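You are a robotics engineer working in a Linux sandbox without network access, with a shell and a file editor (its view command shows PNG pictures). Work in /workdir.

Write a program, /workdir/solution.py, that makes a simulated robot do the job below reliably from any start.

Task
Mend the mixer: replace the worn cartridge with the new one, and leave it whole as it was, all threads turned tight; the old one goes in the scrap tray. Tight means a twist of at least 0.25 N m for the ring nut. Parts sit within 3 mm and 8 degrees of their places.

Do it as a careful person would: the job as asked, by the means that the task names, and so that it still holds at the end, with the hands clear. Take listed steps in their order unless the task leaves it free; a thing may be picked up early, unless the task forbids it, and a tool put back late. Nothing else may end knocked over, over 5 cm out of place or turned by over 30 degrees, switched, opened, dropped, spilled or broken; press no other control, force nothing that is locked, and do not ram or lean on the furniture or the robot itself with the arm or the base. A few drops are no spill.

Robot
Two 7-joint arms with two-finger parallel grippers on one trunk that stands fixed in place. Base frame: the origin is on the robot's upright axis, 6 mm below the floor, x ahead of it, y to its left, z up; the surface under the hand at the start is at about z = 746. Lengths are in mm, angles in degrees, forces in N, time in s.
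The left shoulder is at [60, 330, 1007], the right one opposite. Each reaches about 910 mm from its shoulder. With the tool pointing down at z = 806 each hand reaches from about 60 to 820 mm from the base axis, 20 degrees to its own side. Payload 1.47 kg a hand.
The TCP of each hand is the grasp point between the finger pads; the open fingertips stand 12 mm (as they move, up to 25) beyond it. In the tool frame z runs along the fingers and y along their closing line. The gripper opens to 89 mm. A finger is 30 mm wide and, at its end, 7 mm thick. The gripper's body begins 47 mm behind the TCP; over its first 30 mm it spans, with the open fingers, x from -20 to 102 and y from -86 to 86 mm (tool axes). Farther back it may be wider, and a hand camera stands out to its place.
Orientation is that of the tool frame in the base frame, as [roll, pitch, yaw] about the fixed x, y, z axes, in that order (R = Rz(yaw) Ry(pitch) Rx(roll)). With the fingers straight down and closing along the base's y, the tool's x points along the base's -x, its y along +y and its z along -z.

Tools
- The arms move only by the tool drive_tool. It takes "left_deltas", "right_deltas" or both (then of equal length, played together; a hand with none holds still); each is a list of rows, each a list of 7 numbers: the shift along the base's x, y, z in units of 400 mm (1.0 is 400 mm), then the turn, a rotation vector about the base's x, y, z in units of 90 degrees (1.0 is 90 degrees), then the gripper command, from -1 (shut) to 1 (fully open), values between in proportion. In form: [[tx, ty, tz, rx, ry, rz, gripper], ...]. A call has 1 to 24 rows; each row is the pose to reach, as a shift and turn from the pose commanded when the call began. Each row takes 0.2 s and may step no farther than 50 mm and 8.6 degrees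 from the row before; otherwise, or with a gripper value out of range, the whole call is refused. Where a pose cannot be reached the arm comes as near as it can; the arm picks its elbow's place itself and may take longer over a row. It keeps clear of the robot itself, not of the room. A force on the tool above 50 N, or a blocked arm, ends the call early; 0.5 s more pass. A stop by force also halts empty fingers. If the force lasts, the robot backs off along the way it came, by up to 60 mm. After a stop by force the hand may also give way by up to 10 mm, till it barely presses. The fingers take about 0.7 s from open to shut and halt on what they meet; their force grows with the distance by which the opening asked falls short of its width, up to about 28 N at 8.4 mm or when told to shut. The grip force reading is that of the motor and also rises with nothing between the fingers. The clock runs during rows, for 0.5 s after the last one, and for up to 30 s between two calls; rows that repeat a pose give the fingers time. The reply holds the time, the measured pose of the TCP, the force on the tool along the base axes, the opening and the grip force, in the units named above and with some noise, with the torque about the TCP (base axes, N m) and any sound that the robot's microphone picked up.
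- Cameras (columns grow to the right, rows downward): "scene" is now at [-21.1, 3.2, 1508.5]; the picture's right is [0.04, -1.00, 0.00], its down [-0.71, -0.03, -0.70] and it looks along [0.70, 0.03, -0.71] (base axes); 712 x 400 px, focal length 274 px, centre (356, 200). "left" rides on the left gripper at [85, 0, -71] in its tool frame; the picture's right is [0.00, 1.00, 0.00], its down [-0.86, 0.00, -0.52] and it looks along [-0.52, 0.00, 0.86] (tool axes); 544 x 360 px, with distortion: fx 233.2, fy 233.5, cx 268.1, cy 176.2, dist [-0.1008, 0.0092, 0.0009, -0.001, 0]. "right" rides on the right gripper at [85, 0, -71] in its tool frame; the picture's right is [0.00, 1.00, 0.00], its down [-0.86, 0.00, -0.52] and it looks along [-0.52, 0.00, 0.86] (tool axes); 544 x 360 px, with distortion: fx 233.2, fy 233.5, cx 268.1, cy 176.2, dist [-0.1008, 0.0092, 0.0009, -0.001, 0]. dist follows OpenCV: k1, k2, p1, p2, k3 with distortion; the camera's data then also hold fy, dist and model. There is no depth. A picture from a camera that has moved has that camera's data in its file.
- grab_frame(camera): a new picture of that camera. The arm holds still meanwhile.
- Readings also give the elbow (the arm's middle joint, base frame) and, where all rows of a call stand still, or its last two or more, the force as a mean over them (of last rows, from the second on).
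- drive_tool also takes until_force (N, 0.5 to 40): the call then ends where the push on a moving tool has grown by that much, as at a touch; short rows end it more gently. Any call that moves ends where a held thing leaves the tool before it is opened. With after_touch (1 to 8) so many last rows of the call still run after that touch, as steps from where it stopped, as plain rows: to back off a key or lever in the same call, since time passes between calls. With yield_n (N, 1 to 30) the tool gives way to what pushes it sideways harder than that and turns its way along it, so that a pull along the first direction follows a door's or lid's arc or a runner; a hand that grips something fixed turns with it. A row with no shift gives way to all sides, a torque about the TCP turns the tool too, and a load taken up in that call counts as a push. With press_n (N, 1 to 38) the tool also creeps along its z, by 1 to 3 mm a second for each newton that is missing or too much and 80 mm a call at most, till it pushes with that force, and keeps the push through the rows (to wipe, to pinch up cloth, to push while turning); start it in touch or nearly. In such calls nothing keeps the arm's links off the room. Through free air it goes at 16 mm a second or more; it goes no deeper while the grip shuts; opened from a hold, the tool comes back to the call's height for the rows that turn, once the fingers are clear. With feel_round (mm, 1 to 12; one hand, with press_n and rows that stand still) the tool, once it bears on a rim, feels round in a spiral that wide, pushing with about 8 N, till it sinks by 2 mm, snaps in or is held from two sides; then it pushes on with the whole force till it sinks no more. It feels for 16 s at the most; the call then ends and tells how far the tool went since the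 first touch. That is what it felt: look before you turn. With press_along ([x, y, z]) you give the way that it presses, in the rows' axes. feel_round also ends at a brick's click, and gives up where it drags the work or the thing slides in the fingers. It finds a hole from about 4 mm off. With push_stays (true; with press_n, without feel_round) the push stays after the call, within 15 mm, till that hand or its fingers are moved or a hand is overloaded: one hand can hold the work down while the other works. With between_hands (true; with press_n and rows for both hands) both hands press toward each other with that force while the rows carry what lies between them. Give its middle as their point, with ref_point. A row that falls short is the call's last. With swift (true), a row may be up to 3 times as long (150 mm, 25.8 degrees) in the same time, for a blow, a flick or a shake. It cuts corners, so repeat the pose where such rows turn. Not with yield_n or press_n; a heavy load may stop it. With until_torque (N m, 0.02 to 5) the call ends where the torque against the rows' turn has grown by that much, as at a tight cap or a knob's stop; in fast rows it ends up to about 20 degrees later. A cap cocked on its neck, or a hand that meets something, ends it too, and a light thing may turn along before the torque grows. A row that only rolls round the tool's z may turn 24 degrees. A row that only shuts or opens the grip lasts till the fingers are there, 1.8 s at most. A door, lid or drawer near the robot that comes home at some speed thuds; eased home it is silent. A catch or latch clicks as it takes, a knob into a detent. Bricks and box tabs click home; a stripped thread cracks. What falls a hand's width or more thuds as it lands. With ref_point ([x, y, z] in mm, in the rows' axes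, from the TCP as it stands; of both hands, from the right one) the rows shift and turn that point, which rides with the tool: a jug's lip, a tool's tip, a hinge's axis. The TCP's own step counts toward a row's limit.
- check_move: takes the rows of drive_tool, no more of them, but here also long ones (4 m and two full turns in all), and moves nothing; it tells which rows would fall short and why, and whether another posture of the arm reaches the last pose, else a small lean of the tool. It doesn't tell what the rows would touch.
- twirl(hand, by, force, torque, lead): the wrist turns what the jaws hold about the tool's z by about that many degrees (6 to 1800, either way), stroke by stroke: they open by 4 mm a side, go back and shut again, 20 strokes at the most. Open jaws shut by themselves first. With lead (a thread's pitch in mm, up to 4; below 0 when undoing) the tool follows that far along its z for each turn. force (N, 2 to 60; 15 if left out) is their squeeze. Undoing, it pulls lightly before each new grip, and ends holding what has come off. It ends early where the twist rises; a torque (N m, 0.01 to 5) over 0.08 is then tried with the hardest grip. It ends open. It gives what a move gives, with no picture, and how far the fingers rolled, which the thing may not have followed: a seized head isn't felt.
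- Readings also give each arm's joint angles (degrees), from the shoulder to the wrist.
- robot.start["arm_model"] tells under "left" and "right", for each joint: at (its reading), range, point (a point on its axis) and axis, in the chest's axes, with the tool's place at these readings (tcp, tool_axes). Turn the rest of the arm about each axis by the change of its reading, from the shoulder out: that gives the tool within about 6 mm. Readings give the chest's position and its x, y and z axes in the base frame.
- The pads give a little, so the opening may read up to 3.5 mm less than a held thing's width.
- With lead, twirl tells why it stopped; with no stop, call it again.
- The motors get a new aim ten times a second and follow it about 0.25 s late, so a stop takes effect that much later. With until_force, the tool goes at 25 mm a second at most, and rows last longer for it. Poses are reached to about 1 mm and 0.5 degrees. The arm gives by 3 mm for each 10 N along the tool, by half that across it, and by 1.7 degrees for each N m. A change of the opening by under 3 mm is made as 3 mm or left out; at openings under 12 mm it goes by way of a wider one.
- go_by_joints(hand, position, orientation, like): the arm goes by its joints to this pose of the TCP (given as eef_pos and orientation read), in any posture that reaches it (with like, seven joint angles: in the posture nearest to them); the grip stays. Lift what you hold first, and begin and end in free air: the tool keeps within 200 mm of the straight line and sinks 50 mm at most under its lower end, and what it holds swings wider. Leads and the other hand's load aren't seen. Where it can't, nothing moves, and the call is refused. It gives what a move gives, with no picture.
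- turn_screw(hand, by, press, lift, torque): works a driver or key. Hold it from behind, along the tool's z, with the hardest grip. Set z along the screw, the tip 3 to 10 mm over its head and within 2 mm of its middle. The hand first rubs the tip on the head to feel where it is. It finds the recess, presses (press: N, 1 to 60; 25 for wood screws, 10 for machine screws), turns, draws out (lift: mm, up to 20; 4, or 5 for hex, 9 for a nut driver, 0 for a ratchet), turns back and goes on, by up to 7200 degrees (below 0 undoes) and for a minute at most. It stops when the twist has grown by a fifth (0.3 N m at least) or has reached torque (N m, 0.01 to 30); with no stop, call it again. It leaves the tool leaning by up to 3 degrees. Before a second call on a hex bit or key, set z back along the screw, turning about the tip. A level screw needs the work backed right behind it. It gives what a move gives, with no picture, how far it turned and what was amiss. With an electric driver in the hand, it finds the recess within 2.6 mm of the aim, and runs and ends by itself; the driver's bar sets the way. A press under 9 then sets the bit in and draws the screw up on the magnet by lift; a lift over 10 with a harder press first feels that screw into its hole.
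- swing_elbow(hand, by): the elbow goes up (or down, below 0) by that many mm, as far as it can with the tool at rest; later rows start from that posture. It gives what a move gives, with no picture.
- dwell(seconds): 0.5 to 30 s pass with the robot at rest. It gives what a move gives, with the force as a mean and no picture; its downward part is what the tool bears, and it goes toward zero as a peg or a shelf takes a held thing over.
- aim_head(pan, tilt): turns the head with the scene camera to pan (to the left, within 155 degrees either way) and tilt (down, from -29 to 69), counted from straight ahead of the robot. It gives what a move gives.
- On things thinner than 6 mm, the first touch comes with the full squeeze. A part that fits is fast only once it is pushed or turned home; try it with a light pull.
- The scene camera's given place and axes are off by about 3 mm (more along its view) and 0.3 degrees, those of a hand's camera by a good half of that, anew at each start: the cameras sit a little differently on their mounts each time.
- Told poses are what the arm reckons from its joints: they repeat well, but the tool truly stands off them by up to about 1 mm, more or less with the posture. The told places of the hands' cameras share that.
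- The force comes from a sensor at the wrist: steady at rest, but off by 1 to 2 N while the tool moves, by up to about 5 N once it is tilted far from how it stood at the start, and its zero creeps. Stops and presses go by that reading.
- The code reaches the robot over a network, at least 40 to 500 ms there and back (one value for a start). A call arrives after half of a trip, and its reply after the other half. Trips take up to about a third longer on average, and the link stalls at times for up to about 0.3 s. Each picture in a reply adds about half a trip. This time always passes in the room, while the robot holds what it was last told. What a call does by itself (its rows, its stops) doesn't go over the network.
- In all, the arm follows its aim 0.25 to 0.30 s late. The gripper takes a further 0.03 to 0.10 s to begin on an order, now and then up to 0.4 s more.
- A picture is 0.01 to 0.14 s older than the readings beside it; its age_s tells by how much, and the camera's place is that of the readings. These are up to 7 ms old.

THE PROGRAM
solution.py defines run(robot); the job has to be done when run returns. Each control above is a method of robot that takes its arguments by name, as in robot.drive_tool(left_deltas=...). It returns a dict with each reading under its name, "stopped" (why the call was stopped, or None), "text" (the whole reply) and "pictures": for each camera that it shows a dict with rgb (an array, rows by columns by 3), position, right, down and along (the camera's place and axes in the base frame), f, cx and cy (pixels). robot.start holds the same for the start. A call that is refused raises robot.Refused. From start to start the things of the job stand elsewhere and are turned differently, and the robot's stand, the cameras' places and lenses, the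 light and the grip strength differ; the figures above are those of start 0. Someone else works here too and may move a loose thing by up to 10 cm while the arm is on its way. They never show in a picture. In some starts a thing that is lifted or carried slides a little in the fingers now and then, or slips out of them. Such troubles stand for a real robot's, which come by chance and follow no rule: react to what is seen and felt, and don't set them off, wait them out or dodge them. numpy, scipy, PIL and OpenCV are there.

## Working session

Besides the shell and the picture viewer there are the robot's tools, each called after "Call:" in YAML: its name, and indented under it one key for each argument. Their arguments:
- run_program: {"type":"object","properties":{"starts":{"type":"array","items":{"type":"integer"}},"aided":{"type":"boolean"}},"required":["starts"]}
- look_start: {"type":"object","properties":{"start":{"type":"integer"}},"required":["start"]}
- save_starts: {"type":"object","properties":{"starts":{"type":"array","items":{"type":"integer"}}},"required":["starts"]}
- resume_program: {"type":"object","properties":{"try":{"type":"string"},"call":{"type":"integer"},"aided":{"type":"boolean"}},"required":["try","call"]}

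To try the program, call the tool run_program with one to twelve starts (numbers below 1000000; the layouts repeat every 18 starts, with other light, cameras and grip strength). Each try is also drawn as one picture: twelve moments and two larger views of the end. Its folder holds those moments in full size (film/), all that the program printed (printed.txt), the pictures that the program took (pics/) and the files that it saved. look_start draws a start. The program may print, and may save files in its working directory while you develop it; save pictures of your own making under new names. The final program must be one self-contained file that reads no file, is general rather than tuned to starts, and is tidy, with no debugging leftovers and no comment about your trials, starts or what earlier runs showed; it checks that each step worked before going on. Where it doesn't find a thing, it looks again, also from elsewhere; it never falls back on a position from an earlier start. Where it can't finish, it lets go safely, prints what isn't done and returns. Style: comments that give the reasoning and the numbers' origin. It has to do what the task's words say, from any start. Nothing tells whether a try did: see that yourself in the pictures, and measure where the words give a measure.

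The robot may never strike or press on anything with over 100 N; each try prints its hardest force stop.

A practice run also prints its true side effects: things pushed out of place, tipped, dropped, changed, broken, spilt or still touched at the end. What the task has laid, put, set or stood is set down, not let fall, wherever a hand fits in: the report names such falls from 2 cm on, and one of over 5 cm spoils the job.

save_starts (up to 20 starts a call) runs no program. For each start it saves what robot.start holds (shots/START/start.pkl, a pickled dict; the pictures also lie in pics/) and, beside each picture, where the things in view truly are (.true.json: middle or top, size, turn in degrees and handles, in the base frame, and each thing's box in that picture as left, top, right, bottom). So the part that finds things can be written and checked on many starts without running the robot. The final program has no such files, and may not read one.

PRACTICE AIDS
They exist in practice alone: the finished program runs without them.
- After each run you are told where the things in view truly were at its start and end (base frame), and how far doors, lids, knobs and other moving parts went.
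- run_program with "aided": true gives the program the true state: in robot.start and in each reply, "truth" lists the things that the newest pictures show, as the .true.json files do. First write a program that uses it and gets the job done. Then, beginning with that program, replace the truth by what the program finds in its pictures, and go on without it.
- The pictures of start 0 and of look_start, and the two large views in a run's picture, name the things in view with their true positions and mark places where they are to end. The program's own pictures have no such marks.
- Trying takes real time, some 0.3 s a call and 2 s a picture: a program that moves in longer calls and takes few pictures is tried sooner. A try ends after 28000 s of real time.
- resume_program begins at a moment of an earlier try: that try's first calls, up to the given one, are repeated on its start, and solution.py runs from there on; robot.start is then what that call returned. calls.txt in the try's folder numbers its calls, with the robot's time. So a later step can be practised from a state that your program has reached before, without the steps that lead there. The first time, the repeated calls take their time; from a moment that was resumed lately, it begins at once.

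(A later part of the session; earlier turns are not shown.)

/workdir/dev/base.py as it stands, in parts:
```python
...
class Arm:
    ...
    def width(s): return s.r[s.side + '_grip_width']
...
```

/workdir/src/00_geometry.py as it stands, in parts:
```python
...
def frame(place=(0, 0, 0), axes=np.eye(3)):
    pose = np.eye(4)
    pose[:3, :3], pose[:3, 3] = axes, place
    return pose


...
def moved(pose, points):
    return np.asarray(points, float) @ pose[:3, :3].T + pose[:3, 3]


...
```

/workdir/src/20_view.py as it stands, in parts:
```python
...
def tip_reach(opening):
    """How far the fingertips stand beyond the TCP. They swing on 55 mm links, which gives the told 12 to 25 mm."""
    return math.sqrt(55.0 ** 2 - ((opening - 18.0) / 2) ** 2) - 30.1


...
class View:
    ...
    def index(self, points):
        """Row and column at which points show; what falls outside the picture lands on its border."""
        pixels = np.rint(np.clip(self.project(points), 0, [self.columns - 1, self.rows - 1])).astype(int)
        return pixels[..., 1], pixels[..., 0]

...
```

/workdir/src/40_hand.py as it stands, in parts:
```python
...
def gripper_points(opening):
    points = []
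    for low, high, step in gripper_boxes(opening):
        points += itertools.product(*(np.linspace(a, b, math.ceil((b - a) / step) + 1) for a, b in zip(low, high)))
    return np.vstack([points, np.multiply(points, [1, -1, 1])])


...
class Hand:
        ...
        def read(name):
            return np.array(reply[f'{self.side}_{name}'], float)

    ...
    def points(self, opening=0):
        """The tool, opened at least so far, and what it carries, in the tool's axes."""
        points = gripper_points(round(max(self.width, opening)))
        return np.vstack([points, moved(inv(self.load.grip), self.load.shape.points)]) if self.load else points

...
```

View /workdir/pics/m.png

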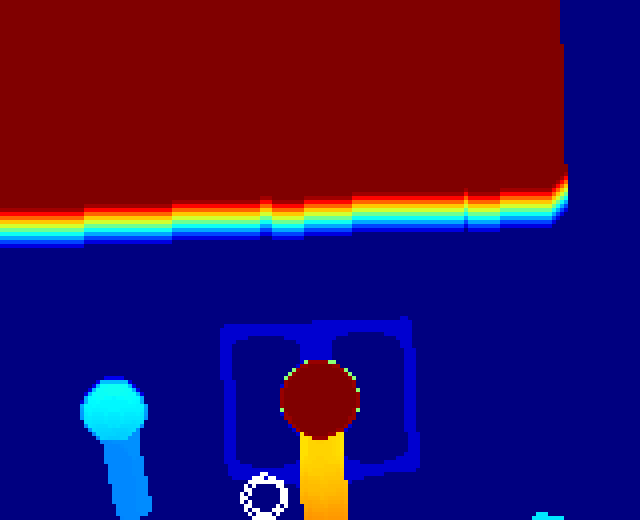

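```bash
cd /workdir && cat src/60_plan.py
```

```text
# ------------------------------------------------------------------------------------------------------------ planning

Move = collections.namedtuple('Move', 'cost hand grip target')
Shove = collections.namedtuple('Shove', 'cost hand opening start end')
Peek = collections.namedtuple('Peek', 'cost hand tool')


class Planner(Bench):
    """Chooses hands, grips and places. Costs are counted in degrees of the tool's lean."""

    def holder(self, part):
        return next((hand for hand in self.hands if hand.load is part), None)

    def forget_misses(self):
        """False if there were none."""
        there_were = any(hand.misses for hand in self.hands)
        for hand in self.hands:
            hand.misses.clear()
        return there_were

    def hover(self, part):
        """The part's pose 9 mm over all that is on the tap."""
        top = max(thing.heights().max() for thing in self.tap_things() if thing is not part)
        return raised(part.home, top + 9 - part.home[2, 3])

    def targets(self, part, goal):
        """Poses for the part at its goal, each with a cost. In the tray it may rest on whichever face is down."""
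        if goal == 'tap':
            return [(0, part.home)]
        if goal == 'table':
            return self.free_places(part, [turn(heading_of(part.home) * UP)], [self.fitter])
        face = min((np.eye(4), part.lying, part.upturned), key=lambda face: abs(tilt_of(face) - tilt_of(part.pose)))
        return [(0, raised(self.tray.pose, TRAY_FLOOR) @ turn(heading * UP) @ face) for heading in range(0, 360, 15)]

    def free_places(self, part, rests, hands):
        """For each way of resting, the best place and its cost: with 60 mm all round for the gripper, and 360 to 620 mm
        from these hands' shoulders, where an upright tool turns freely. The way there should be short, and keep off
        the spout and the table's ends, where a part that falls is hard to get back."""
        room = self.table.distance_from(self.table.relief([part]))
        places = self.table.places(room > 35)[::3]
        ahead, aside, _ = moved(inv(self.tap.pose), places).T
        off_spout = np.degrees(np.arctan2(np.abs(aside), ahead))
        cost = 0.05 * np.hypot(ahead, aside) + 0.4 * excess(off_spout, 40, 180) + 0.2 * excess(places[:, 1], -450, 450)
        cost += sum(excess(norm((places - hand.shoulder)[:, :2], axis=1), 360, 620) for hand in hands)
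        targets = []
        for rest in rests:
            gaps = room[self.table.index(places[:, None] + moved(rest, part.shape.points[::8]))].min(1)
            costs = cost + np.maximum(60 - gaps, 0) + 0.1 * abs(wrap(heading_of(rest) - heading_of(rests[0])))
            targets.append((costs.min(), frame(places[costs.argmin()]) @ rest))
        return targets

    def shared_places(self, part, like):
        """Free places that both hands reach, for the part tilted as in the pose `like` and turned any way."""
        rest = raised(frame(axes=like[:3, :3]), -(part.shape.points @ like[2, :3]).min())
        return self.free_places(part, [turn(more * UP) @ rest for more in range(0, 360, 30)], self.hands)

    def reliefs(self, part, at_tap=False):
        """What is in the way of a hand that takes the part, and the same with 12 mm to spare."""
        relief = self.table.relief([part] + (self.tap_things() if at_tap else []))
        return relief, cv2.dilate(relief, disc(9))

    def effort(self, hand, tool, openings, reliefs, rise=60):
        """How awkward a pose is; infinite if the hand can't take it at all these openings and rise from it, or has
        failed there three times. The lean is bounded by the camera and the wrist coming down to the table, the roll by
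        the last joint's 175 degrees. A wrist that is nearly straight, or bent to the far side, flips over."""
        lean = math.degrees(math.atan2(tool[2, 0], -tool[2, 2]))
        if abs(tool[2, 1]) > math.sin(math.radians(20)) or not -48 < lean < 69:
            return math.inf
        wrist, spare = hand.wrist(tool), min(hand.spare_reach(tool), hand.spare_reach(raised(tool, rise)))
        if abs(wrist.roll) > 165 or wrist.bend < 12 or abs(wrist.side) > 110 or spare < 6:
            return math.inf
        points = moved(tool, np.vstack([gripper_points(round(opening)) for opening in openings]))
        blocked, cramped = (self.table.clearance(points, relief) < -Table.CELL for relief in reliefs)
        misses = sum(alike(tool, miss, 20, 25) for miss in hand.misses)
        if blocked or misses > 2:
            return math.inf
        sight = moved(tool, np.linspace(place_of(hand.told_mount), tip_reach(max(openings)) * UP, 20))
        hidden = self.table.clearance(sight, reliefs[1]) < -Table.CELL
        drawbacks = sum([cramped, hidden, misses])
        return abs(lean) + 0.08 * abs(wrist.roll) + max(30 - spare, 25 - wrist.bend, 0) + 30 * drawbacks

    def plan(self, part, targets, to_tap=False, grips=None, pose=None):
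        """The hand, grip and target that are easiest at both ends, from where the part is or from a supposed pose.
        None if there are none."""
        def setting(at_tap):
            rise = self.hover(part)[2, 3] - part.home[2, 3] if at_tap else 60
            return (part.span, part.width), self.reliefs(part, at_tap), rise

        holder, pose = (self.holder(part), part.pose) if pose is None else (None, pose)
        from_tap = self.on_tap(pose) and not holder
        hands = [self.fitter] if from_tap or to_tap else self.hands
        start, end = setting(from_tap), setting(to_tap)
        if holder:
            starts = [(0, holder, part.grip)] if holder in hands else []
        else:
            starts = [(cost + self.effort(hand, pose @ grip, *start) + 15 * (hand is not self.fitter), hand, grip)
                      for cost, grip in (part.grips(from_tap, to_tap) if grips is None else grips)
                      if part.clears_ground(grip, pose) for hand in hands]
        best = Move(math.inf, None, None, None)
        for first, hand, grip in sorted(starts, key=lambda option: option[0]):
            for cost, target in targets:
                if first + cost < best.cost:
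                    move = Move(first + cost + self.effort(hand, target @ grip, *end), hand, grip, target)
                    best = move if move.cost < best.cost else best
        return best if best.hand else None

    def plan_passing(self, part, pose):
        return self.plan(part, [(0, pose)], grips=part.passing_grips, pose=pose)

    def peeks(self, ring):
        """Poses with the camera 60 mm from the ring, where its lead-in is 5 pixels wide. The tool leans till the
        fingertips are as far over the table as the camera's housing."""
        top, reliefs = at(place_of(ring.pose), ring.heights().max()), self.reliefs(ring)
        for hand, side in itertools.product(self.hands, range(0, 360, 15)):
            tool = tool_pose(moved(standing(top, side), (36, 0, 48)), side, -28) @ frame(-place_of(hand.told_mount))
            effort = self.effort(hand, tool, [WIDE], reliefs)
            if effort < math.inf:
                yield Peek(effort - 15 * hand.is_out(), hand, tool)

    def shoves(self, part):
        """Ways to slide the part by 45 mm, touching it low enough not to tip it: the shut fingertips begin 5 mm behind
        it, or the fingers pinch its middle as it lies. The cheapest leave it with the most room, and nearer by."""
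        def starts(tip, way, aside):
            """Openings with their tool poses."""
            tool = tip @ frame(-tip_reach(0) * UP)
            tool = raised(tool, height - moved(tool, gripper_points(0))[:, 2].min())
            fingers, between = moved(tool, gripper_points(0)), moved(inv(tool), points)[:, 1]
            if not aside and np.ptp(between) < 60:                         # wider open, the fingertips stand too high
                yield np.ptp(between) + 10, tool @ frame((between.min() + between.max()) / 2 * Y)
            back = (points[np.abs(np.cross(points - place_of(tip), way)[:, 2]) < 18] @ way).min()
            front = (fingers[fingers[:, 2] < height + tall] @ way).max()
            if front < middle @ way + 25:                                  # or else the camera or the body comes first
                yield 0, frame((back - 5 - front) * way) @ tool

        reliefs = self.reliefs(part)
        room = self.table.distance_from(reliefs[0] > Table.LOW)
        points, middle = moved(part.pose, part.shape.points), moved(part.pose, 0.4 * part.tall * UP)
        tall = np.ptp(points[:, 2])
        height = points[:, 2].min() + min(0.45 * tall, 9)
        for course, aside in itertools.product(range(0, 360, 15), (0, -10, 10)):
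            way, across = turn(course * UP)[:3, :2].T
            now, *later = (self.table.clearance(points + gone * way, reliefs[0]) for gone in (0, 15, 30, 45))
            if min(later) < min(now, -4) - 1.5:                            # it would run into something
                continue
            gain = room[self.table.index(points + 45 * way)].mean() - 12 * way[0]
            for side, lean, cant in itertools.product(range(0, 360, 30), (0, 12, -12, 28, -28, 45, 60), (0, -19, 19)):
                tip = tool_pose(middle + aside * across, course + side, lean) @ turn(cant * X)
                cost = abs(cant) + 0.3 * abs(side % 180 - 90) + 2 * abs(aside) - 2 * gain
                for (opening, start), hand in itertools.product(starts(tip, way, aside), self.hands):
                    stops = [frame(gone * way) @ start for gone in (0, 25, 50)]
                    effort = max(self.effort(hand, stop, [opening], reliefs) for stop in stops)
                    if effort < math.inf:
                        yield Shove(cost + effort, hand, opening, start, stops[-1])
```

```bash
cd /workdir && cat dev/t42.py && cat dev/build.sh
```

```text
from cover import *
d=runs(sys.argv[1])[0]; L=session(d); j,T=job_of(d)
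for k in sys.argv[3:]:
    e=L[int(k)]
    for n,t in T.items(): t.pose=np.array(e['poses'][n])
    p=T[sys.argv[2]]; print(place_of(p.pose),tilt_of(p.pose)); t0=time.time()
    S=sorted(j.shoves(p),key=lambda s:s.cost); print(len(S),time.time()-t0)
    for s in S[:4]+[s for s in S if not s.opening][:2]:
        print(round(s.cost),s.hand.side,round(s.opening),place_of(s.start).round(),round(heading_of(s.start)),round(math.degrees(math.atan2(s.start[2,0],-s.start[2,2]))),round(math.degrees(math.asin(s.start[2,1]))),(place_of(s.end)-place_of(s.start)).round())
cd /workdir
if [ "$1" = final ]; then cat src/*.py > solution.py; else cat src/*.py dev/hooks.py $@ > solution.py; fi
python3 -m py_compile solution.py && mkdir -p old/builds && cat src/*.py > old/builds/$(date +%d_%H%M%S).py; wc -l solution.py
```

```bash
cd /workdir && cat src/40_hand.py
```

```text
# ---------------------------------------------------------------------------------------------------------------- arms

WIDE = 89.0           # the gripper's full opening
TOUCH = 3.0           # the least push that stands out from the 1 to 2 N by which the reading is off in motion
LIGHT = 5.0           # a pull that lifts any loose part and harms nothing that is fast


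def gripper_boxes(opening):
    """Half of the tool in its own axes, from its told sizes: two corners and a mesh width for each box."""
    half, tip = opening / 2, tip_reach(opening)
    return [((-15, half, tip - 14), (15, half + 8, tip), 7),               # fingertip
            ((-15, half, tip - 42), (15, half + 12, tip - 14), 8),         # finger
            ((-18, half, tip - 62), (18, half + 24, tip - 42), 10),        # knuckle
            ((-24, 0, -77), (24, 54 + 0.75 * half, -45), 10),              # body and links
            ((20, 0, -100), (106, 28, -44), 13),                           # camera
            ((-45, 0, -300), (45, 55, -77), 20)]                           # wrist


@cache
def gripper_points(opening):
    points = []
    for low, high, step in gripper_boxes(opening):
        points += itertools.product(*(np.linspace(a, b, math.ceil((b - a) / step) + 1) for a, b in zip(low, high)))
    return np.vstack([points, np.multiply(points, [1, -1, 1])])


def gripper_meets(points, opening, margin=1.0):
    folded = np.column_stack([points[:, 0], np.abs(points[:, 1]), points[:, 2]])
    return any(((folded + margin > low) & (folded - margin < high)).all(1).any()
               for low, high, _ in gripper_boxes(opening))


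Wrist = collections.namedtuple('Wrist', 'bend side roll')


class Hand:
    """One arm: its last readings, its reach, its camera and its moves."""

    # From the arm model: the two long links, the angle at which the forearm's axis is cranked off its link, and the
    # way from the wrist sideways and then along the tool to the TCP.
    UPPER_ARM, FOREARM, CRANK, WRIST_SIDE, WRIST_BACK = 297.7, 351.2, 12.7, 76.0, 247.0

    def __init__(self, robot, side):
        self.robot, self.side, self.sign = robot, side, 1 if side == 'left' else -1
        self.shoulder = np.add(robot.start['arm_model'][side]['point'][0], robot.start['chest position'])
        self.rest = tool_pose((320, 500 * self.sign, 1050), 0)             # out on its side, clear of the other arm
        self.opening, self.told, self.spout = WIDE, '', np.zeros((0, 3))
        self.load = self.mount = self.rest_joints = None
        self.misses = []                                                   # tool poses that came to nothing
        self.note(robot.start)
        self.idle_force = self.force
        self.told_mount = inv(self.pose) @ camera_pose(robot.start['pictures'][side])

    def note(self, reply):
        """Takes in a reply. Fingers that shut to less than a cartridge's stem (8 mm) have lost their load."""
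        def read(name):
            return np.array(reply[f'{self.side}_{name}'], float)

        self.pose = frame(read('eef_pos'), Rotation.from_euler('xyz', read('orientation'), degrees=True).as_matrix())
        self.force, self.width, self.joints = read('wrist_force'), float(read('grip_width')), read('joint angles')
        self.stopped = reply['stopped']
        self.told += reply['text']
        if self.load and self.width < 5:
            self.load.pose = self.pose @ inv(self.load.grip)
            self.load = None
            raise Lost

    def look(self):
        picture = self.robot.grab_frame(camera=self.side)['pictures'][self.side]
        tool = camera_pose(picture) @ inv(self.told_mount)
        if self.mount is None and self.width > WIDE - 1:
            self.mount = true_mount(View(picture, tool, self.told_mount, self.width, self.spout))
        return View(picture, tool, self.told_mount if self.mount is None else self.mount, self.width, self.spout)

    def is_out(self):
        return apart(self.pose, self.rest) > 30

    def points(self, opening=0):
        """The tool, opened at least so far, and what it carries, in the tool's axes."""
        points = gripper_points(round(max(self.width, opening)))
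        return np.vstack([points, moved(inv(self.load.grip), self.load.shape.points)]) if self.load else points

    def spare_reach(self, pose):
        """How many mm the arm has left before it is stretched."""
        along = pose[:3, 2]
        flange = place_of(pose) - self.WRIST_BACK * along - self.shoulder
        axial = flange @ along
        return self.UPPER_ARM + self.FOREARM - math.hypot(axial, norm(flange - axial * along) - self.WRIST_SIDE)

    def within_reach(self, pose):
        """Leans the tool away from the shoulder, degree by degree, till twice the arm model's error of 6 mm is to
        spare: a stretched elbow may snap through and stick."""
        across = np.cross(place_of(pose) - self.shoulder, UP)
        for _ in range(50):
            if self.spare_reach(pose) < 12:
                pose = turn(across / norm(across), place_of(pose)) @ pose
        return pose

    def wrist(self, pose):
        """With the elbow up: how far the wrist is bent and to which side, and the last joint's angle."""
        along = pose[:3, 2]
        flange = wrist = place_of(pose) - self.WRIST_BACK * along - self.shoulder
        for _ in range(3):
            span = np.clip(norm(wrist), self.FOREARM - self.UPPER_ARM + 1, self.FOREARM + self.UPPER_ARM - 1)
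            pitch = (math.asin(wrist[2] / norm(wrist)) - math.radians(self.CRANK)
                     - math.acos((span ** 2 + self.FOREARM ** 2 - self.UPPER_ARM ** 2) / (2 * span * self.FOREARM)))
            outward = at(wrist, 0) / norm(wrist[:2])
            forearm = math.cos(pitch) * outward + math.sin(pitch) * UP
            link = forearm - (forearm @ along) * along
            wrist = flange - self.WRIST_SIDE * link / norm(link)
        down = along @ (math.sin(pitch) * outward - math.cos(pitch) * UP)
        aside = outward[0] * along[1] - outward[1] * along[0]
        return Wrist(math.degrees(math.acos(forearm @ along)), bearing((down, aside)), bearing(link @ pose[:3, :2]))

    def twisted(self):
        """Whether the elbow has snapped through (it is straight at 22 degrees) or the wrist has flipped, so that
        planned poses are out of reach."""
        return self.joints[3] < 24 or abs(self.sign * self.joints[6] - self.wrist(self.pose).roll) > 80

    def line(self, start, end, step):
        """Poses from start to end, at most `step` mm and 7.5 degrees (a row may turn 8.6) apart. They roll the way
        that keeps the last joint inside its range."""
        tilt = swing_between(start[:3, 2], end[:3, 2])
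        roll, shift = -heading_of(inv(turn(tilt) @ start) @ end), place_of(end) - place_of(start)
        if abs(roll) > 20:
            sweep = wrap(bearing(place_of(end) - self.shoulder) - bearing(place_of(start) - self.shoulder))
            roll -= 360 * round((self.sign * self.joints[6] + roll - sweep - self.wrist(end).roll) / 360)
        count = max(1, math.ceil(norm(shift) / step), math.ceil(math.hypot(roll, norm(tilt)) / 7.5))
        return [frame(place_of(start) + share * shift, (turn(share * tilt) @ start @ turn(-share * roll * UP))[:3, :3])
                for share in np.arange(1, count + 1) / count]

    def drive(self, poses, **options):
        """A row for each pose, in drive_tool's units and 24 to a call. False if they were stopped."""
        start = self.pose
        for first in range(0, len(poses), 24):
            chunk = poses[first:first + 24]
            rows = [np.r_[(place_of(pose) - place_of(start)) / 400, rotvec_of(pose @ inv(start)) / 90,
                          2 * self.opening / WIDE - 1].tolist() for pose in chunk]
            self.note(self.robot.drive_tool(**{f'{self.side}_deltas': rows}, **options))
            if self.stopped:
                if self.load and 'left the tool' in str(self.stopped):     # let the fingers show whether it is gone
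                    self.open_to(0)
                return False
            start = chunk[-1]
        return True

    def go(self, pose, step=20.0):
        return self.drive(self.line(self.pose, pose, step))

    def open_to(self, opening):
        self.opening = float(np.clip(opening, 0, WIDE))
        self.drive([self.pose])

    def release(self):
        opening, self.load = self.load.span, None
        self.open_to(opening)

    def settle(self, pose, within=0.35):
        """Creeps to a pose; False if something keeps it well off. A move ends up to 1 mm off as the joints stick, so
        small errors are taken up in part only, lest the tool hunt to and fro."""
        for _ in range(5):
            off, askew = place_of(pose) - place_of(self.pose), rotvec_of(pose @ inv(self.pose))
            error = max(norm(off * [1, 1, 0.5]), 0.7 * norm(askew))        # a degree is 0.7 mm at a cartridge's foot
            nudge = frame(0.75 * off) @ turn(0.75 * askew, place_of(self.pose)) @ self.pose
            poses = self.line(self.pose, pose, 5) if error > 2 else [nudge]
            if error < within or not self.drive(poses, until_force=TOUCH + 1):
                break
        return norm(place_of(pose) - place_of(self.pose)) < 2.5

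    def sink(self, depth, beyond=0.0):
        """Goes down by `depth`, and slowly by `beyond` more, till something is felt. True if it was."""
        slow = raised(self.pose, -max(depth - 4, 0) if beyond else -depth)
        poses = self.line(self.pose, slow, 4) + self.line(slow, raised(self.pose, -depth - beyond), 1.5)
        return not self.drive(poses, until_force=TOUCH)

    def strain(self, way, limit, done):
        """Pulls (way 1) or pushes (-1) along the vertical till done(mm gone, load) or the load passes `limit`.
        The arm is a spring: a step of 3 mm adds about 4 N. Under load it also sags sideways, which would jam the part,
        so each step takes out the side force (by the told give of 0.15 mm a newton) and some of the drift."""
        start, shifted, turned = self.pose, np.zeros(3), np.zeros(3)
        for count in range(45):
            force, gone = self.force - self.idle_force, place_of(self.pose) - place_of(start)
            finished = done(way * gone[2], -way * force[2])
            if finished or -way * force[2] > limit or (count and self.stopped):
                break
            shift, tilt = at(0.15 * force - 0.4 * gone, 3 * way), 0.4 * rotvec_of(start @ inv(self.pose))
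            shifted, turned = shifted + shift, turned + tilt
            self.go(frame(shift) @ turn(tilt, place_of(self.pose)) @ self.pose, step=1.6)
        if not self.stopped:                                               # take back what the tool hasn't followed
            self.go(frame(gone[2] * UP - shifted) @ turn(-turned, place_of(self.pose)) @ self.pose, step=6)
        return finished

    def pull(self, limit):
        """True once the tool has risen by more than the pads give and nothing holds it back."""
        return self.strain(1, limit, lambda gone, load: gone > 4 and load < 2)

    def pull_hard(self, limit):
        """Out at the tap the shoulder's motor lifts only some 20 N; with the elbow swung aside, its bearings take a
        share of the load."""
        free = self.pull(limit)
        if not free:
            self.note(self.robot.swing_elbow(hand=self.side, by=-90))
            free = self.pull(limit)
            self.note(self.robot.swing_elbow(hand=self.side, by=90))
        return free

    def twirl(self, **arguments):
        self.told = ''
        self.note(self.robot.twirl(hand=self.side, **arguments))
```

```bash
cd /workdir && cat src/70_job.py
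```

```text
# ------------------------------------------------------------------------------------------------------------- the job

PITCH = 1.5           # of the ring nut's thread
HARDEST = 37          # just over the 35 N that a push fit may take
SEATED = 2.5          # how far over its place a part may be seen; the task allows 3 mm


class Job(Planner):
    """Moves the parts between tap, table and tray."""

    def __init__(self, robot):
        super().__init__(robot)
        self.todo = ['finding the things, and so the whole repair']

    def mend(self):
        scale, views = self.survey()
        lever, dome, ring, nut, worn, new = parts = make_parts(scale)
        for part in parts:
            part.home = raised(self.tap.pose, part.seat)
        for part in (lever, dome, ring, nut, worn):
            part.pose = part.home
            self.table.enter(part)
        for thing in (self.tray, new):
            sightings = self.sightings(thing, views, self.table.top())
            thing.pose = next((pose for pose, match in sightings if match > FOUND), None)
            if thing.pose is None:
                self.find(thing)
            self.table.enter(thing)

        steps = [(part, 'table') for part in (lever, dome, ring, nut)] + [(worn, 'tray')]
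        steps += [(part, 'tap') for part in (new, nut, ring, dome, lever)]
        self.todo = [f'{part.name} to the {goal}' for part, goal in steps]
        for part, goal in steps:
            self.bring(part, goal)
            del self.todo[0]

        self.todo = ['making sure that the worn cartridge is still in the tray']
        view = self.look_at(worn)
        for thing in (self.tray, worn):
            self.follow(thing, view)
        if not self.tray.holds(worn):
            self.bring(worn, 'tray')

    def bring(self, part, goal):
        """Keeps at it: a fallen part may need four moves, and may fall again. To park it, any place will do."""
        self.forget_misses()
        for _ in range(20):
            try:
                if self.advance(part, goal):
                    return
            except Lost:
                self.find(part)
            except Unreachable:
                continue
            if goal == 'table' and not self.holder(part) and not self.on_tap(part.pose):
                return
        raise Trouble(f'the {part.name} does not get to the {goal}')

    def advance(self, part, goal):
        """Takes the part to its goal if one grip serves at both ends. True once it has been seen to be there."""
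        if isinstance(part, StopRing) and part.strayed and not self.on_tap(part.pose):
            self.inspect(part)
        move = self.plan(part, self.targets(part, goal), goal == 'tap')
        if not move:
            if goal == 'tray' and not self.holder(part) and self.tray.holds(part):
                return True
        elif not self.take(part, move):
            return False
        elif goal != 'tap':
            return self.set_down(part, move.hand, move.target, goal == 'tray')
        elif self.slide_on(part, move.hand):
            return self.fasten(part, move.hand)
        self.rearrange(part)
        return False

    def rearrange(self, part):
        """Makes a part easier to take, by the first of these that can be done: standing it where both hands reach,
        passing it from hand to hand to turn it over, moving it as it lies to where one of those is easiest, taking a
        neighbour away, and sliding it into the open. If none can, the grips that have failed get another go."""
        def onward(pose):
            move = self.plan(part, upright, pose=pose) or self.plan_passing(part, pose)
            return move.cost if move else 500

        upright, held = self.shared_places(part, part.home), self.holder(part)
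        move = self.plan(part, upright)
        passing = None if move or held else self.plan_passing(part, part.pose)
        if not move and not passing:
            places = self.shared_places(part, turn(180 * X) @ inv(part.grip) if held else part.pose)
            move = self.plan(part, [(cost + onward(pose), pose) for cost, pose in places])
        if move:
            if self.take(part, move):
                self.set_down(part, move.hand, move.target)
        elif passing:
            if self.take(part, passing):
                self.hand_over(part, passing.hand)
        elif held:
            raise Trouble(f'there is no place to set the {part.name} down')
        elif not (self.make_room(part) or self.shove_out(part) or self.forget_misses()):
            raise Trouble(f'no hand can get at the {part.name}')

    def take(self, part, move):
        if not move.hand.load:
            tool, way = part.pose @ move.grip, self.take_off if self.on_tap(part.pose) else self.pick_up
            if not way(part, move.hand, move.grip):
                move.hand.misses.append(tool)
        return move.hand.load is part

    def grasp(self, part, hand):
        """Shuts the fingers; their opening tells whether they have the part by its wall (the pads give a little)."""
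        hand.idle_force = hand.force
        hand.open_to(0)
        if not part.width - 2.5 < hand.width < 2 * part.radius + 3.5:
            hand.open_to(part.span)
            return False
        held = inv(hand.pose) @ part.pose                                  # the pads push it to the middle
        part.grip, hand.load = inv(frame(-held[1, 3] * Y) @ held), part
        return True

    def regard(self, part, view):
        """Finds how the part sits in the fingers now: it may have slid as far as the pads reach, and tipped or spun by
        20 degrees. The grip as it was is kept unless another matches clearly better. False if nothing matches."""
        pose, (ahead, across, along) = view.tool @ inv(part.grip), view.tool[:3, :3].T
        middle = moved(pose, (part.band + 5) * UP)
        keyed = len(part.headings) > 1 and tilt_of(part.grip) > 100        # from the foot, fingers may hide its spin
        shifts = np.array([a * ahead + b * along for a in range(-10, 11) for b in range(-12, 25)])
        guesses = []
        for tip, spin in itertools.product(range(-20, 21, 5), range(-18, 19, 3) if keyed else [0]):
            turned = turn(tip * across, middle) @ pose @ turn(spin * UP)
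            scores = part.shape.scores(turned, [view], shifts)
            guesses.append((scores.max(), frame(shifts[scores.argmax()]) @ turned))
        guesses.sort(key=lambda guess: -guess[0])
        few = [slide(ahead), slide(0.3 * across)] + ([swing(4 * pose[:3, 2], middle)] if keyed else [])
        kept, match = part.shape.fit(pose, [view], few, (2, 1.5, 1.5))
        slid, better = max((part.shape.fit(guess, [view], few + [slide(2 * along), swing(4 * across, middle)])
                            for _, guess in guesses[:4]), key=lambda find: find[1])
        part.grip = inv(slid if better > match + 0.08 else kept) @ view.tool
        return max(match, better) > LIKELY

    # At the table

    def pick_up(self, part, hand, grip):
        """It is looked at from 25 mm above and again between the fingers, since someone may move it at any time.
        The two pictures together also give its height. If it is off by more than the fingers' room, the caller plans
        anew."""
        planned = part.pose
        rise = part.heights().max() + 25 - moved(planned @ grip, gripper_points(round(part.span)))[:, 2].min()
        self.travel(hand, hand.within_reach(raised(planned @ grip, rise)), part.span)
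        views = [hand.look()]
        known = self.check(part, views[0])
        if known and alike(part.pose, planned, 6, 10):
            planned = part.pose
            clear = hand.settle(hand.within_reach(raised(planned @ grip, rise - 15)), 1.0) and not hand.sink(rise - 18)
            views.append(hand.look())
            known = clear and self.check(part, views[1])
            part.pose = part.fit(part.pose, views, [slide(UP)])[0]
            if known and alike(part.pose, planned, 4, 10):
                known = hand.settle(part.pose @ grip) and self.grasp(part, hand) and hand.pull(LIGHT)
        if not known:
            if hand.load:                                                  # the fingers have shut on something fixed
                hand.release()
            self.find(part)
        elif hand.load:
            self.draw_out(part, hand)
        return hand.load is part

    def draw_out(self, part, hand):
        """A part that reaches under the spout would catch on it, so it is drawn out level, 10 mm at a time."""
        for _ in range(8):
            points = moved(hand.pose @ inv(part.grip), part.shape.points)
            under = points[cdist(points[:, :2], hand.spout[:, :2]).min(1) < 4]
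            if not len(under):
                break
            way = at(place_of(hand.pose) - under.mean(0), 0)
            if not hand.drive(hand.line(hand.pose, frame(10 * way / norm(way)) @ hand.pose, 4), until_force=LIGHT):
                break

    def set_down(self, part, hand, target, in_tray=False):
        """Lowers the part till it bears, lets go and looks that it stands there."""
        rise = 9 + SLIDE + (TRAY_RIM if in_tray else 0)
        self.travel(hand, raised(target @ part.grip, rise))
        view = hand.look()
        seen = self.regard(part, view)
        if in_tray and not self.follow(self.tray, view):
            return False
        if self.effort(hand, target @ part.grip, [part.span], self.reliefs(part)) == math.inf:
            return False                                                   # it has slid so far that the plan is void
        self.travel(hand, raised(target @ part.grip, rise))
        touched = hand.sink(rise, 10)
        pose = hand.pose @ inv(part.grip)
        if seen and (not touched or pose[2, 3] > target[2, 3] + 6):
            if not in_tray:                                                # this is not the bare table after all
                self.table.known[self.table.index(moved(pose, part.shape.points))] = 0
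            return False
        part.pose = frame(at(place_of(pose), target[2, 3]), target[:3, :3])
        hand.release()
        hand.go(raised(hand.pose, 30))
        view = hand.look()
        self.follow(part, view)
        if in_tray:
            self.follow(self.tray, view)
        return not in_tray or self.tray.holds(part)

    def inspect(self, ring):
        """Sees whether a ring that had to be looked for has turned over. If it is not lying flat, or the camera has no
        room there, it is first laid on a free place."""
        for _ in range(5):
            peek = min(self.peeks(ring), key=lambda peek: peek.cost, default=None)
            if not peek or self.holder(ring) or 8 < tilt_of(ring.pose) < 172:
                self.rearrange(ring)
                continue
            _, hand, tool = peek
            self.travel(hand, raised(tool, 50), WIDE)
            if self.follow(ring, hand.look()) and not hand.sink(50) and ring.read_face(hand.look()):
                break
            hand.misses.append(tool)
        ring.strayed = False

    def hand_over(self, part, giver):
        """The hands meet in front of the chest with their fingers crossed, the part's top toward the taker."""
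        def come(hand, pose):
            """The last joint is set with the tool upright, where its angle is known; then the tool swings out."""
            self.travel(hand, plumb(pose))
            hand.go(pose)

        taker = next(hand for hand in self.hands if hand is not giver)
        meeting = frame((430, 0, self.table.level + 190)) @ turn(90 * giver.sign * X)
        tools = [meeting @ turn(spin * UP) @ part.grip for spin in range(0, 360, 10)]
        come(giver, min(tools, key=lambda tool: tool[2, 2] - 0.05 * tool[2, 0]))   # fingers down, or else camera up
        grips = part.second_grips(part.grip) if self.regard(part, giver.look()) else []
        pose = giver.pose @ inv(part.grip)
        tool = max((pose @ grip for grip in grips), key=lambda tool: tool[0, 0], default=None)
        if grips and tilt_of(tool) > 80:                                   # pointing up, its wrist would meet the table
            come(taker, tool @ frame(-150 * UP))
            taker.open_to(part.span + 6)
            taker.settle(tool @ frame(-(part.tall + 10) * UP), 1.0)
            ways = [slide(2 * axis) for axis in (X, Y, UP)]                # the two arms' errors add up
            seen, match = part.shape.fit(pose, [taker.look()], ways, (8, 6, *REACHES))
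            part.pose = seen if match > FOUND else pose
            poses = taker.line(taker.pose, part.pose @ inv(pose) @ tool, 4)
            if taker.drive(poses, until_force=TOUCH + 2) and self.grasp(part, taker):
                giver.release()
            empty = taker if giver.load else giver
            empty.go(empty.pose @ frame(-60 * UP), step=10)
            empty.go(frame(110 * empty.sign * Y) @ empty.pose)
        for hand in sorted(self.hands, key=lambda hand: hand.load is part):
            hand.go(plumb(hand.pose))

    def make_room(self, part):
        """Parks a neighbour elsewhere; False if none can be taken."""
        for other in self.neighbours(part):
            if other is not self.tray and not self.tray.holds(other) and self.plan(other, self.targets(other, 'table')):
                self.bring(other, 'table')
                return True
        return False

    def shove_out(self, part):
        """Slides a part that no grip can get at; False if that can't be done either.
        8 N move any of them, and stop the hand if it is wedged."""
        shove = min(self.shoves(part), key=lambda shove: shove.cost, default=None)
        if not shove:
            return False
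        _, hand, opening, start, end = shove
        hand.misses.append(start)
        self.travel(hand, raised(start, 60), opening)
        if not hand.sink(60):
            hand.open_to(0)
            hand.drive(hand.line(hand.pose, end, 3), until_force=8)
            hand.open_to(opening)
        hand.go(frame(place_of(hand.pose) + 0.1 * (place_of(start) - place_of(end)), start[:3, :3]))
        hand.go(raised(hand.pose, 60))
        self.find(part)
        return True

    # At the tap

    def take_off(self, part, hand, grip):
        """The open fingers come down by feel from 8 mm over the stem. The part is lifted straight till it is clear."""
        top = max(thing.heights().max() for thing in self.tap_things())
        tool, rise = part.pose @ grip, top + 8 - part.pose[2, 3] - part.band
        self.travel(hand, raised(tool, rise), part.span)
        hand.settle(raised(tool, rise), 1.0)
        if hand.sink(rise - 2) or not hand.settle(tool) or not self.grasp(part, hand):
            self.find(part)
            return False
        threaded = part.fixing == 'thread' and part.pose[2, 3] < part.home[2, 3] + part.laid
        if not (self.unscrew(part, hand) if threaded else hand.pull_hard(HARDEST)):
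            hand.release()
            raise Trouble(f'the {part.name} does not come off')
        hand.go(hand.within_reach(raised(hand.pose, (self.hover(part) @ part.grip)[2, 3] - hand.pose[2, 3])), step=7)
        return True

    def unscrew(self, nut, hand):
        """True once a light pull lifts the nut. That comes first, since one that has fallen back lies loose and doesn't
        turn. The thread is about four turns long; a call may run out of strokes before that."""
        for _ in range(5):
            if hand.pull(LIGHT):
                return True
            hand.load = None                                               # the fingers open between strokes
            hand.twirl(by=-1440, force=30, lead=-PITCH)
            hand.load = nut
            hand.open_to(0)
        return False

    def slide_on(self, part, hand):
        """Lowers the part onto the tap, feeling round for the opening if it bears on a rim.
        False if it needs a new grip: it has slid too far in the fingers, or doesn't go on at the third go."""
        hover = self.hover(part)
        for _ in range(3):
            self.travel(hand, hand.within_reach(raised(hover @ part.grip, SLIDE)))
            seen = self.regard(part, hand.look())
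            if not seen or hand.spare_reach(hover @ part.grip) < 3 or not part.leaves_foot_free(part.grip):
                break
            hand.settle(hover @ part.grip)
            hand.idle_force, hand.told = hand.force, ''
            hand.sink(part.gap(hand) - part.laid, part.laid + 4)
            if part.gap(hand) > part.laid:
                hand.drive([hand.pose] * 4, press_n=6, feel_round=3, press_along=[0, 0, -1])
                hand.sink(part.gap(hand) - part.laid, part.laid + 4)
            if part.gap(hand) < part.laid and (part.fixing != 'lug' or self.push_in(part, hand)):
                return True
            hand.pull_hard(25)
        return False

    def push_in(self, cartridge, hand):
        """Pushes against the seal's drag, with less than the 22 N at which the pads slide (two of them, 28 N, friction
        0.4). If the lug stands on the collar, 12 mm short of home, it is twisted to and fro till it finds its slot."""
        hand.strain(-1, 15, lambda gone, load: False)
        for twist in (7, -14, 24, -34):
            if cartridge.gap(hand) < 6:
                break
            poses = [turn(angle * UP, place_of(cartridge.home)) @ hand.pose for angle in np.linspace(0, twist, 24)]
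            hand.drive(poses, press_n=9, press_along=[0, 0, -1])
        return cartridge.gap(hand) < SEATED

    def fasten(self, part, hand):
        """Lets go of a part that has slid on and makes it fast. True if it is, and is seen to sit at its height."""
        part.pose = raised(part.home, max(part.gap(hand), 0))
        hand.release()
        way = {'thread': self.tighten, 'snap': self.press_home}.get(part.fixing)
        fast = not way or way(part, hand)
        return self.seated(part, hand) and fast

    def tighten(self, nut, hand):
        """0.38 N m lies well over the 0.25 asked for, and under the 0.48 at which the pads slip (22 N at the nut's
        radius). Should a weak grip not give that, a little less will do."""
        hand.settle(raised(nut.pose, -PITCH) @ nut.grip_from(heading_of(inv(nut.pose) @ hand.pose), 0, nut.band))
        for torque in (0.38, 0.38, 0.33, 0.29):
            hand.twirl(by=1440, force=20, lead=PITCH, torque=torque)
            if 'torque asked for' in hand.told:
                return True
        return False

    def press_home(self, part, hand):
        """The pads would slide on its wall, so the fingertips press on its top till it is heard to snap.
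        A lean of 3 degrees gives the arm 13 mm more reach up there."""
        hand.go(hand.within_reach(raised(hand.pose, part.tall + 6)))
        hand.open_to(part.pressed_at)
        tool = tool_pose(place_of(part.pose), heading_of(hand.pose), 3)
        hand.settle(raised(tool, part.tall + 5) @ frame(-tip_reach(part.pressed_at) * UP), 0.8)
        hand.idle_force = hand.force
        hand.sink(0, 15)
        snapped = hand.strain(-1, HARDEST, lambda gone, load: 'snap' in hand.told)
        hand.go(hand.within_reach(raised(hand.pose, 8)))
        return snapped

    def seated(self, part, hand):
        """Looks how high the part sits on the tap, since it may have slid in the fingers after it was last seen."""
        hand.open_to(part.span)
        rises = np.arange(-3, 20, 0.25)
        rise = rises[np.argmax(part.shape.scores(part.home, [hand.look()], np.outer(rises, UP)))]
        part.pose = part.home if rise <= SEATED else raised(part.home, rise)
        return rise <= SEATED

    def withdraw(self):
        """Sets down what is still held and takes both hands away."""
        for hand in self.hands:
            with contextlib.suppress(Trouble, Lost, self.robot.Refused):
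                if hand.load:
                    self.rearrange(hand.load)
            with contextlib.suppress(Trouble, self.robot.Refused):
                hand.load = None
                hand.open_to(max(hand.opening, hand.width + 15))
                self.retire(hand)


def run(robot):
    job = Job(robot)
    try:
        job.mend()
    except (Trouble, robot.Refused) as trouble:
        print(f'Stopped: {trouble}. Not done: {"; ".join(job.todo)}.')
    job.withdraw()
```

```bash
cd /workdir && python3 - <<'EOF'
p='src/60_plan.py'
s=open(p).read()
old=s[s.index("            fingers, between = moved(tool, gripper_points(0))"):s.index("            back = (points[np.abs(np.cross")]
new='''            fingers, (x, y, z) = moved(tool, gripper_points(0)), moved(inv(tool), points).T
            at_pads = y[(np.abs(x) < 12) & (z < tip_reach(np.ptp(y)) - 3)]
            if not aside and np.ptp(y) < 60 and len(at_pads) and np.ptp(at_pads) > 0.8 * np.ptp(y):
                yield np.ptp(y) + 10, tool @ frame((y.min() + y.max()) / 2 * Y)
'''
s=s.replace(old,new)
s=s.replace('''"""Openings with their tool poses."""''','''"""Openings with their tool poses. A pinch counts only if the pads reach down to the part's full width."""''')
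open(p,'w').write(s)
EOF
grep -n "def tip_reach" -A5 src/*.py; awk 'length>120' src/*.py; sh dev/build.sh; cd dev; python3 t42.py 074_start403 "stop ring" 68; python3 t42.py 070_start370 lever 57
```

```text
src/20_view.py:3:def tip_reach(opening):
src/20_view.py-4-    """How far the fingertips stand beyond the TCP. They swing on 55 mm links, which gives the told 12 to 25 mm."""
src/20_view.py-5-    return math.sqrt(55.0 ** 2 - ((opening - 18.0) / 2) ** 2) - 30.1
src/20_view.py-6-
src/20_view.py-7-
src/20_view.py-8-def disc(across):
1850 solution.py
[595.48 279.92 734.04] 0.0
183 10.525822639465332
-56 left 42 [595. 285. 764.] 90 -12 0 [-43.  25.   0.]
-49 left 42 [594. 285. 764.] 105 -12 0 [-48.  13.   0.]
-45 left 42 [594. 285. 764.] 105 -12 0 [-35.  35.   0.]
-41 left 42 [595. 285. 764.] 90 -12 0 [-50.   0.   0.]
-18 left 0 [635. 279. 766.] 135 -13 -19 [-48.  13.   0.]
-18 left 0 [622. 288. 766.] 75 -13 19 [-48.  13.   0.]
[779.52 269.52 760.88] 89.99999999999999
177 4.225340127944946
-122 left 46 [765. 280. 777.] 45 13 19 [-48.  13.   0.]
-116 left 51 [768. 281. 775.] 60 0 19 [-43.  25.   0.]
-115 left 46 [765. 280. 777.] 45 13 19 [-35.  35.   0.]
-114 left 47 [769. 283. 775.] 45 0 19 [-48.  13.   0.]
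-47 left 0 [786. 346. 776.] 165 -12 0 [-13. -48.   0.]
-40 left 0 [785. 341. 776.] 135 -12 0 [-13. -48.   0.]
```

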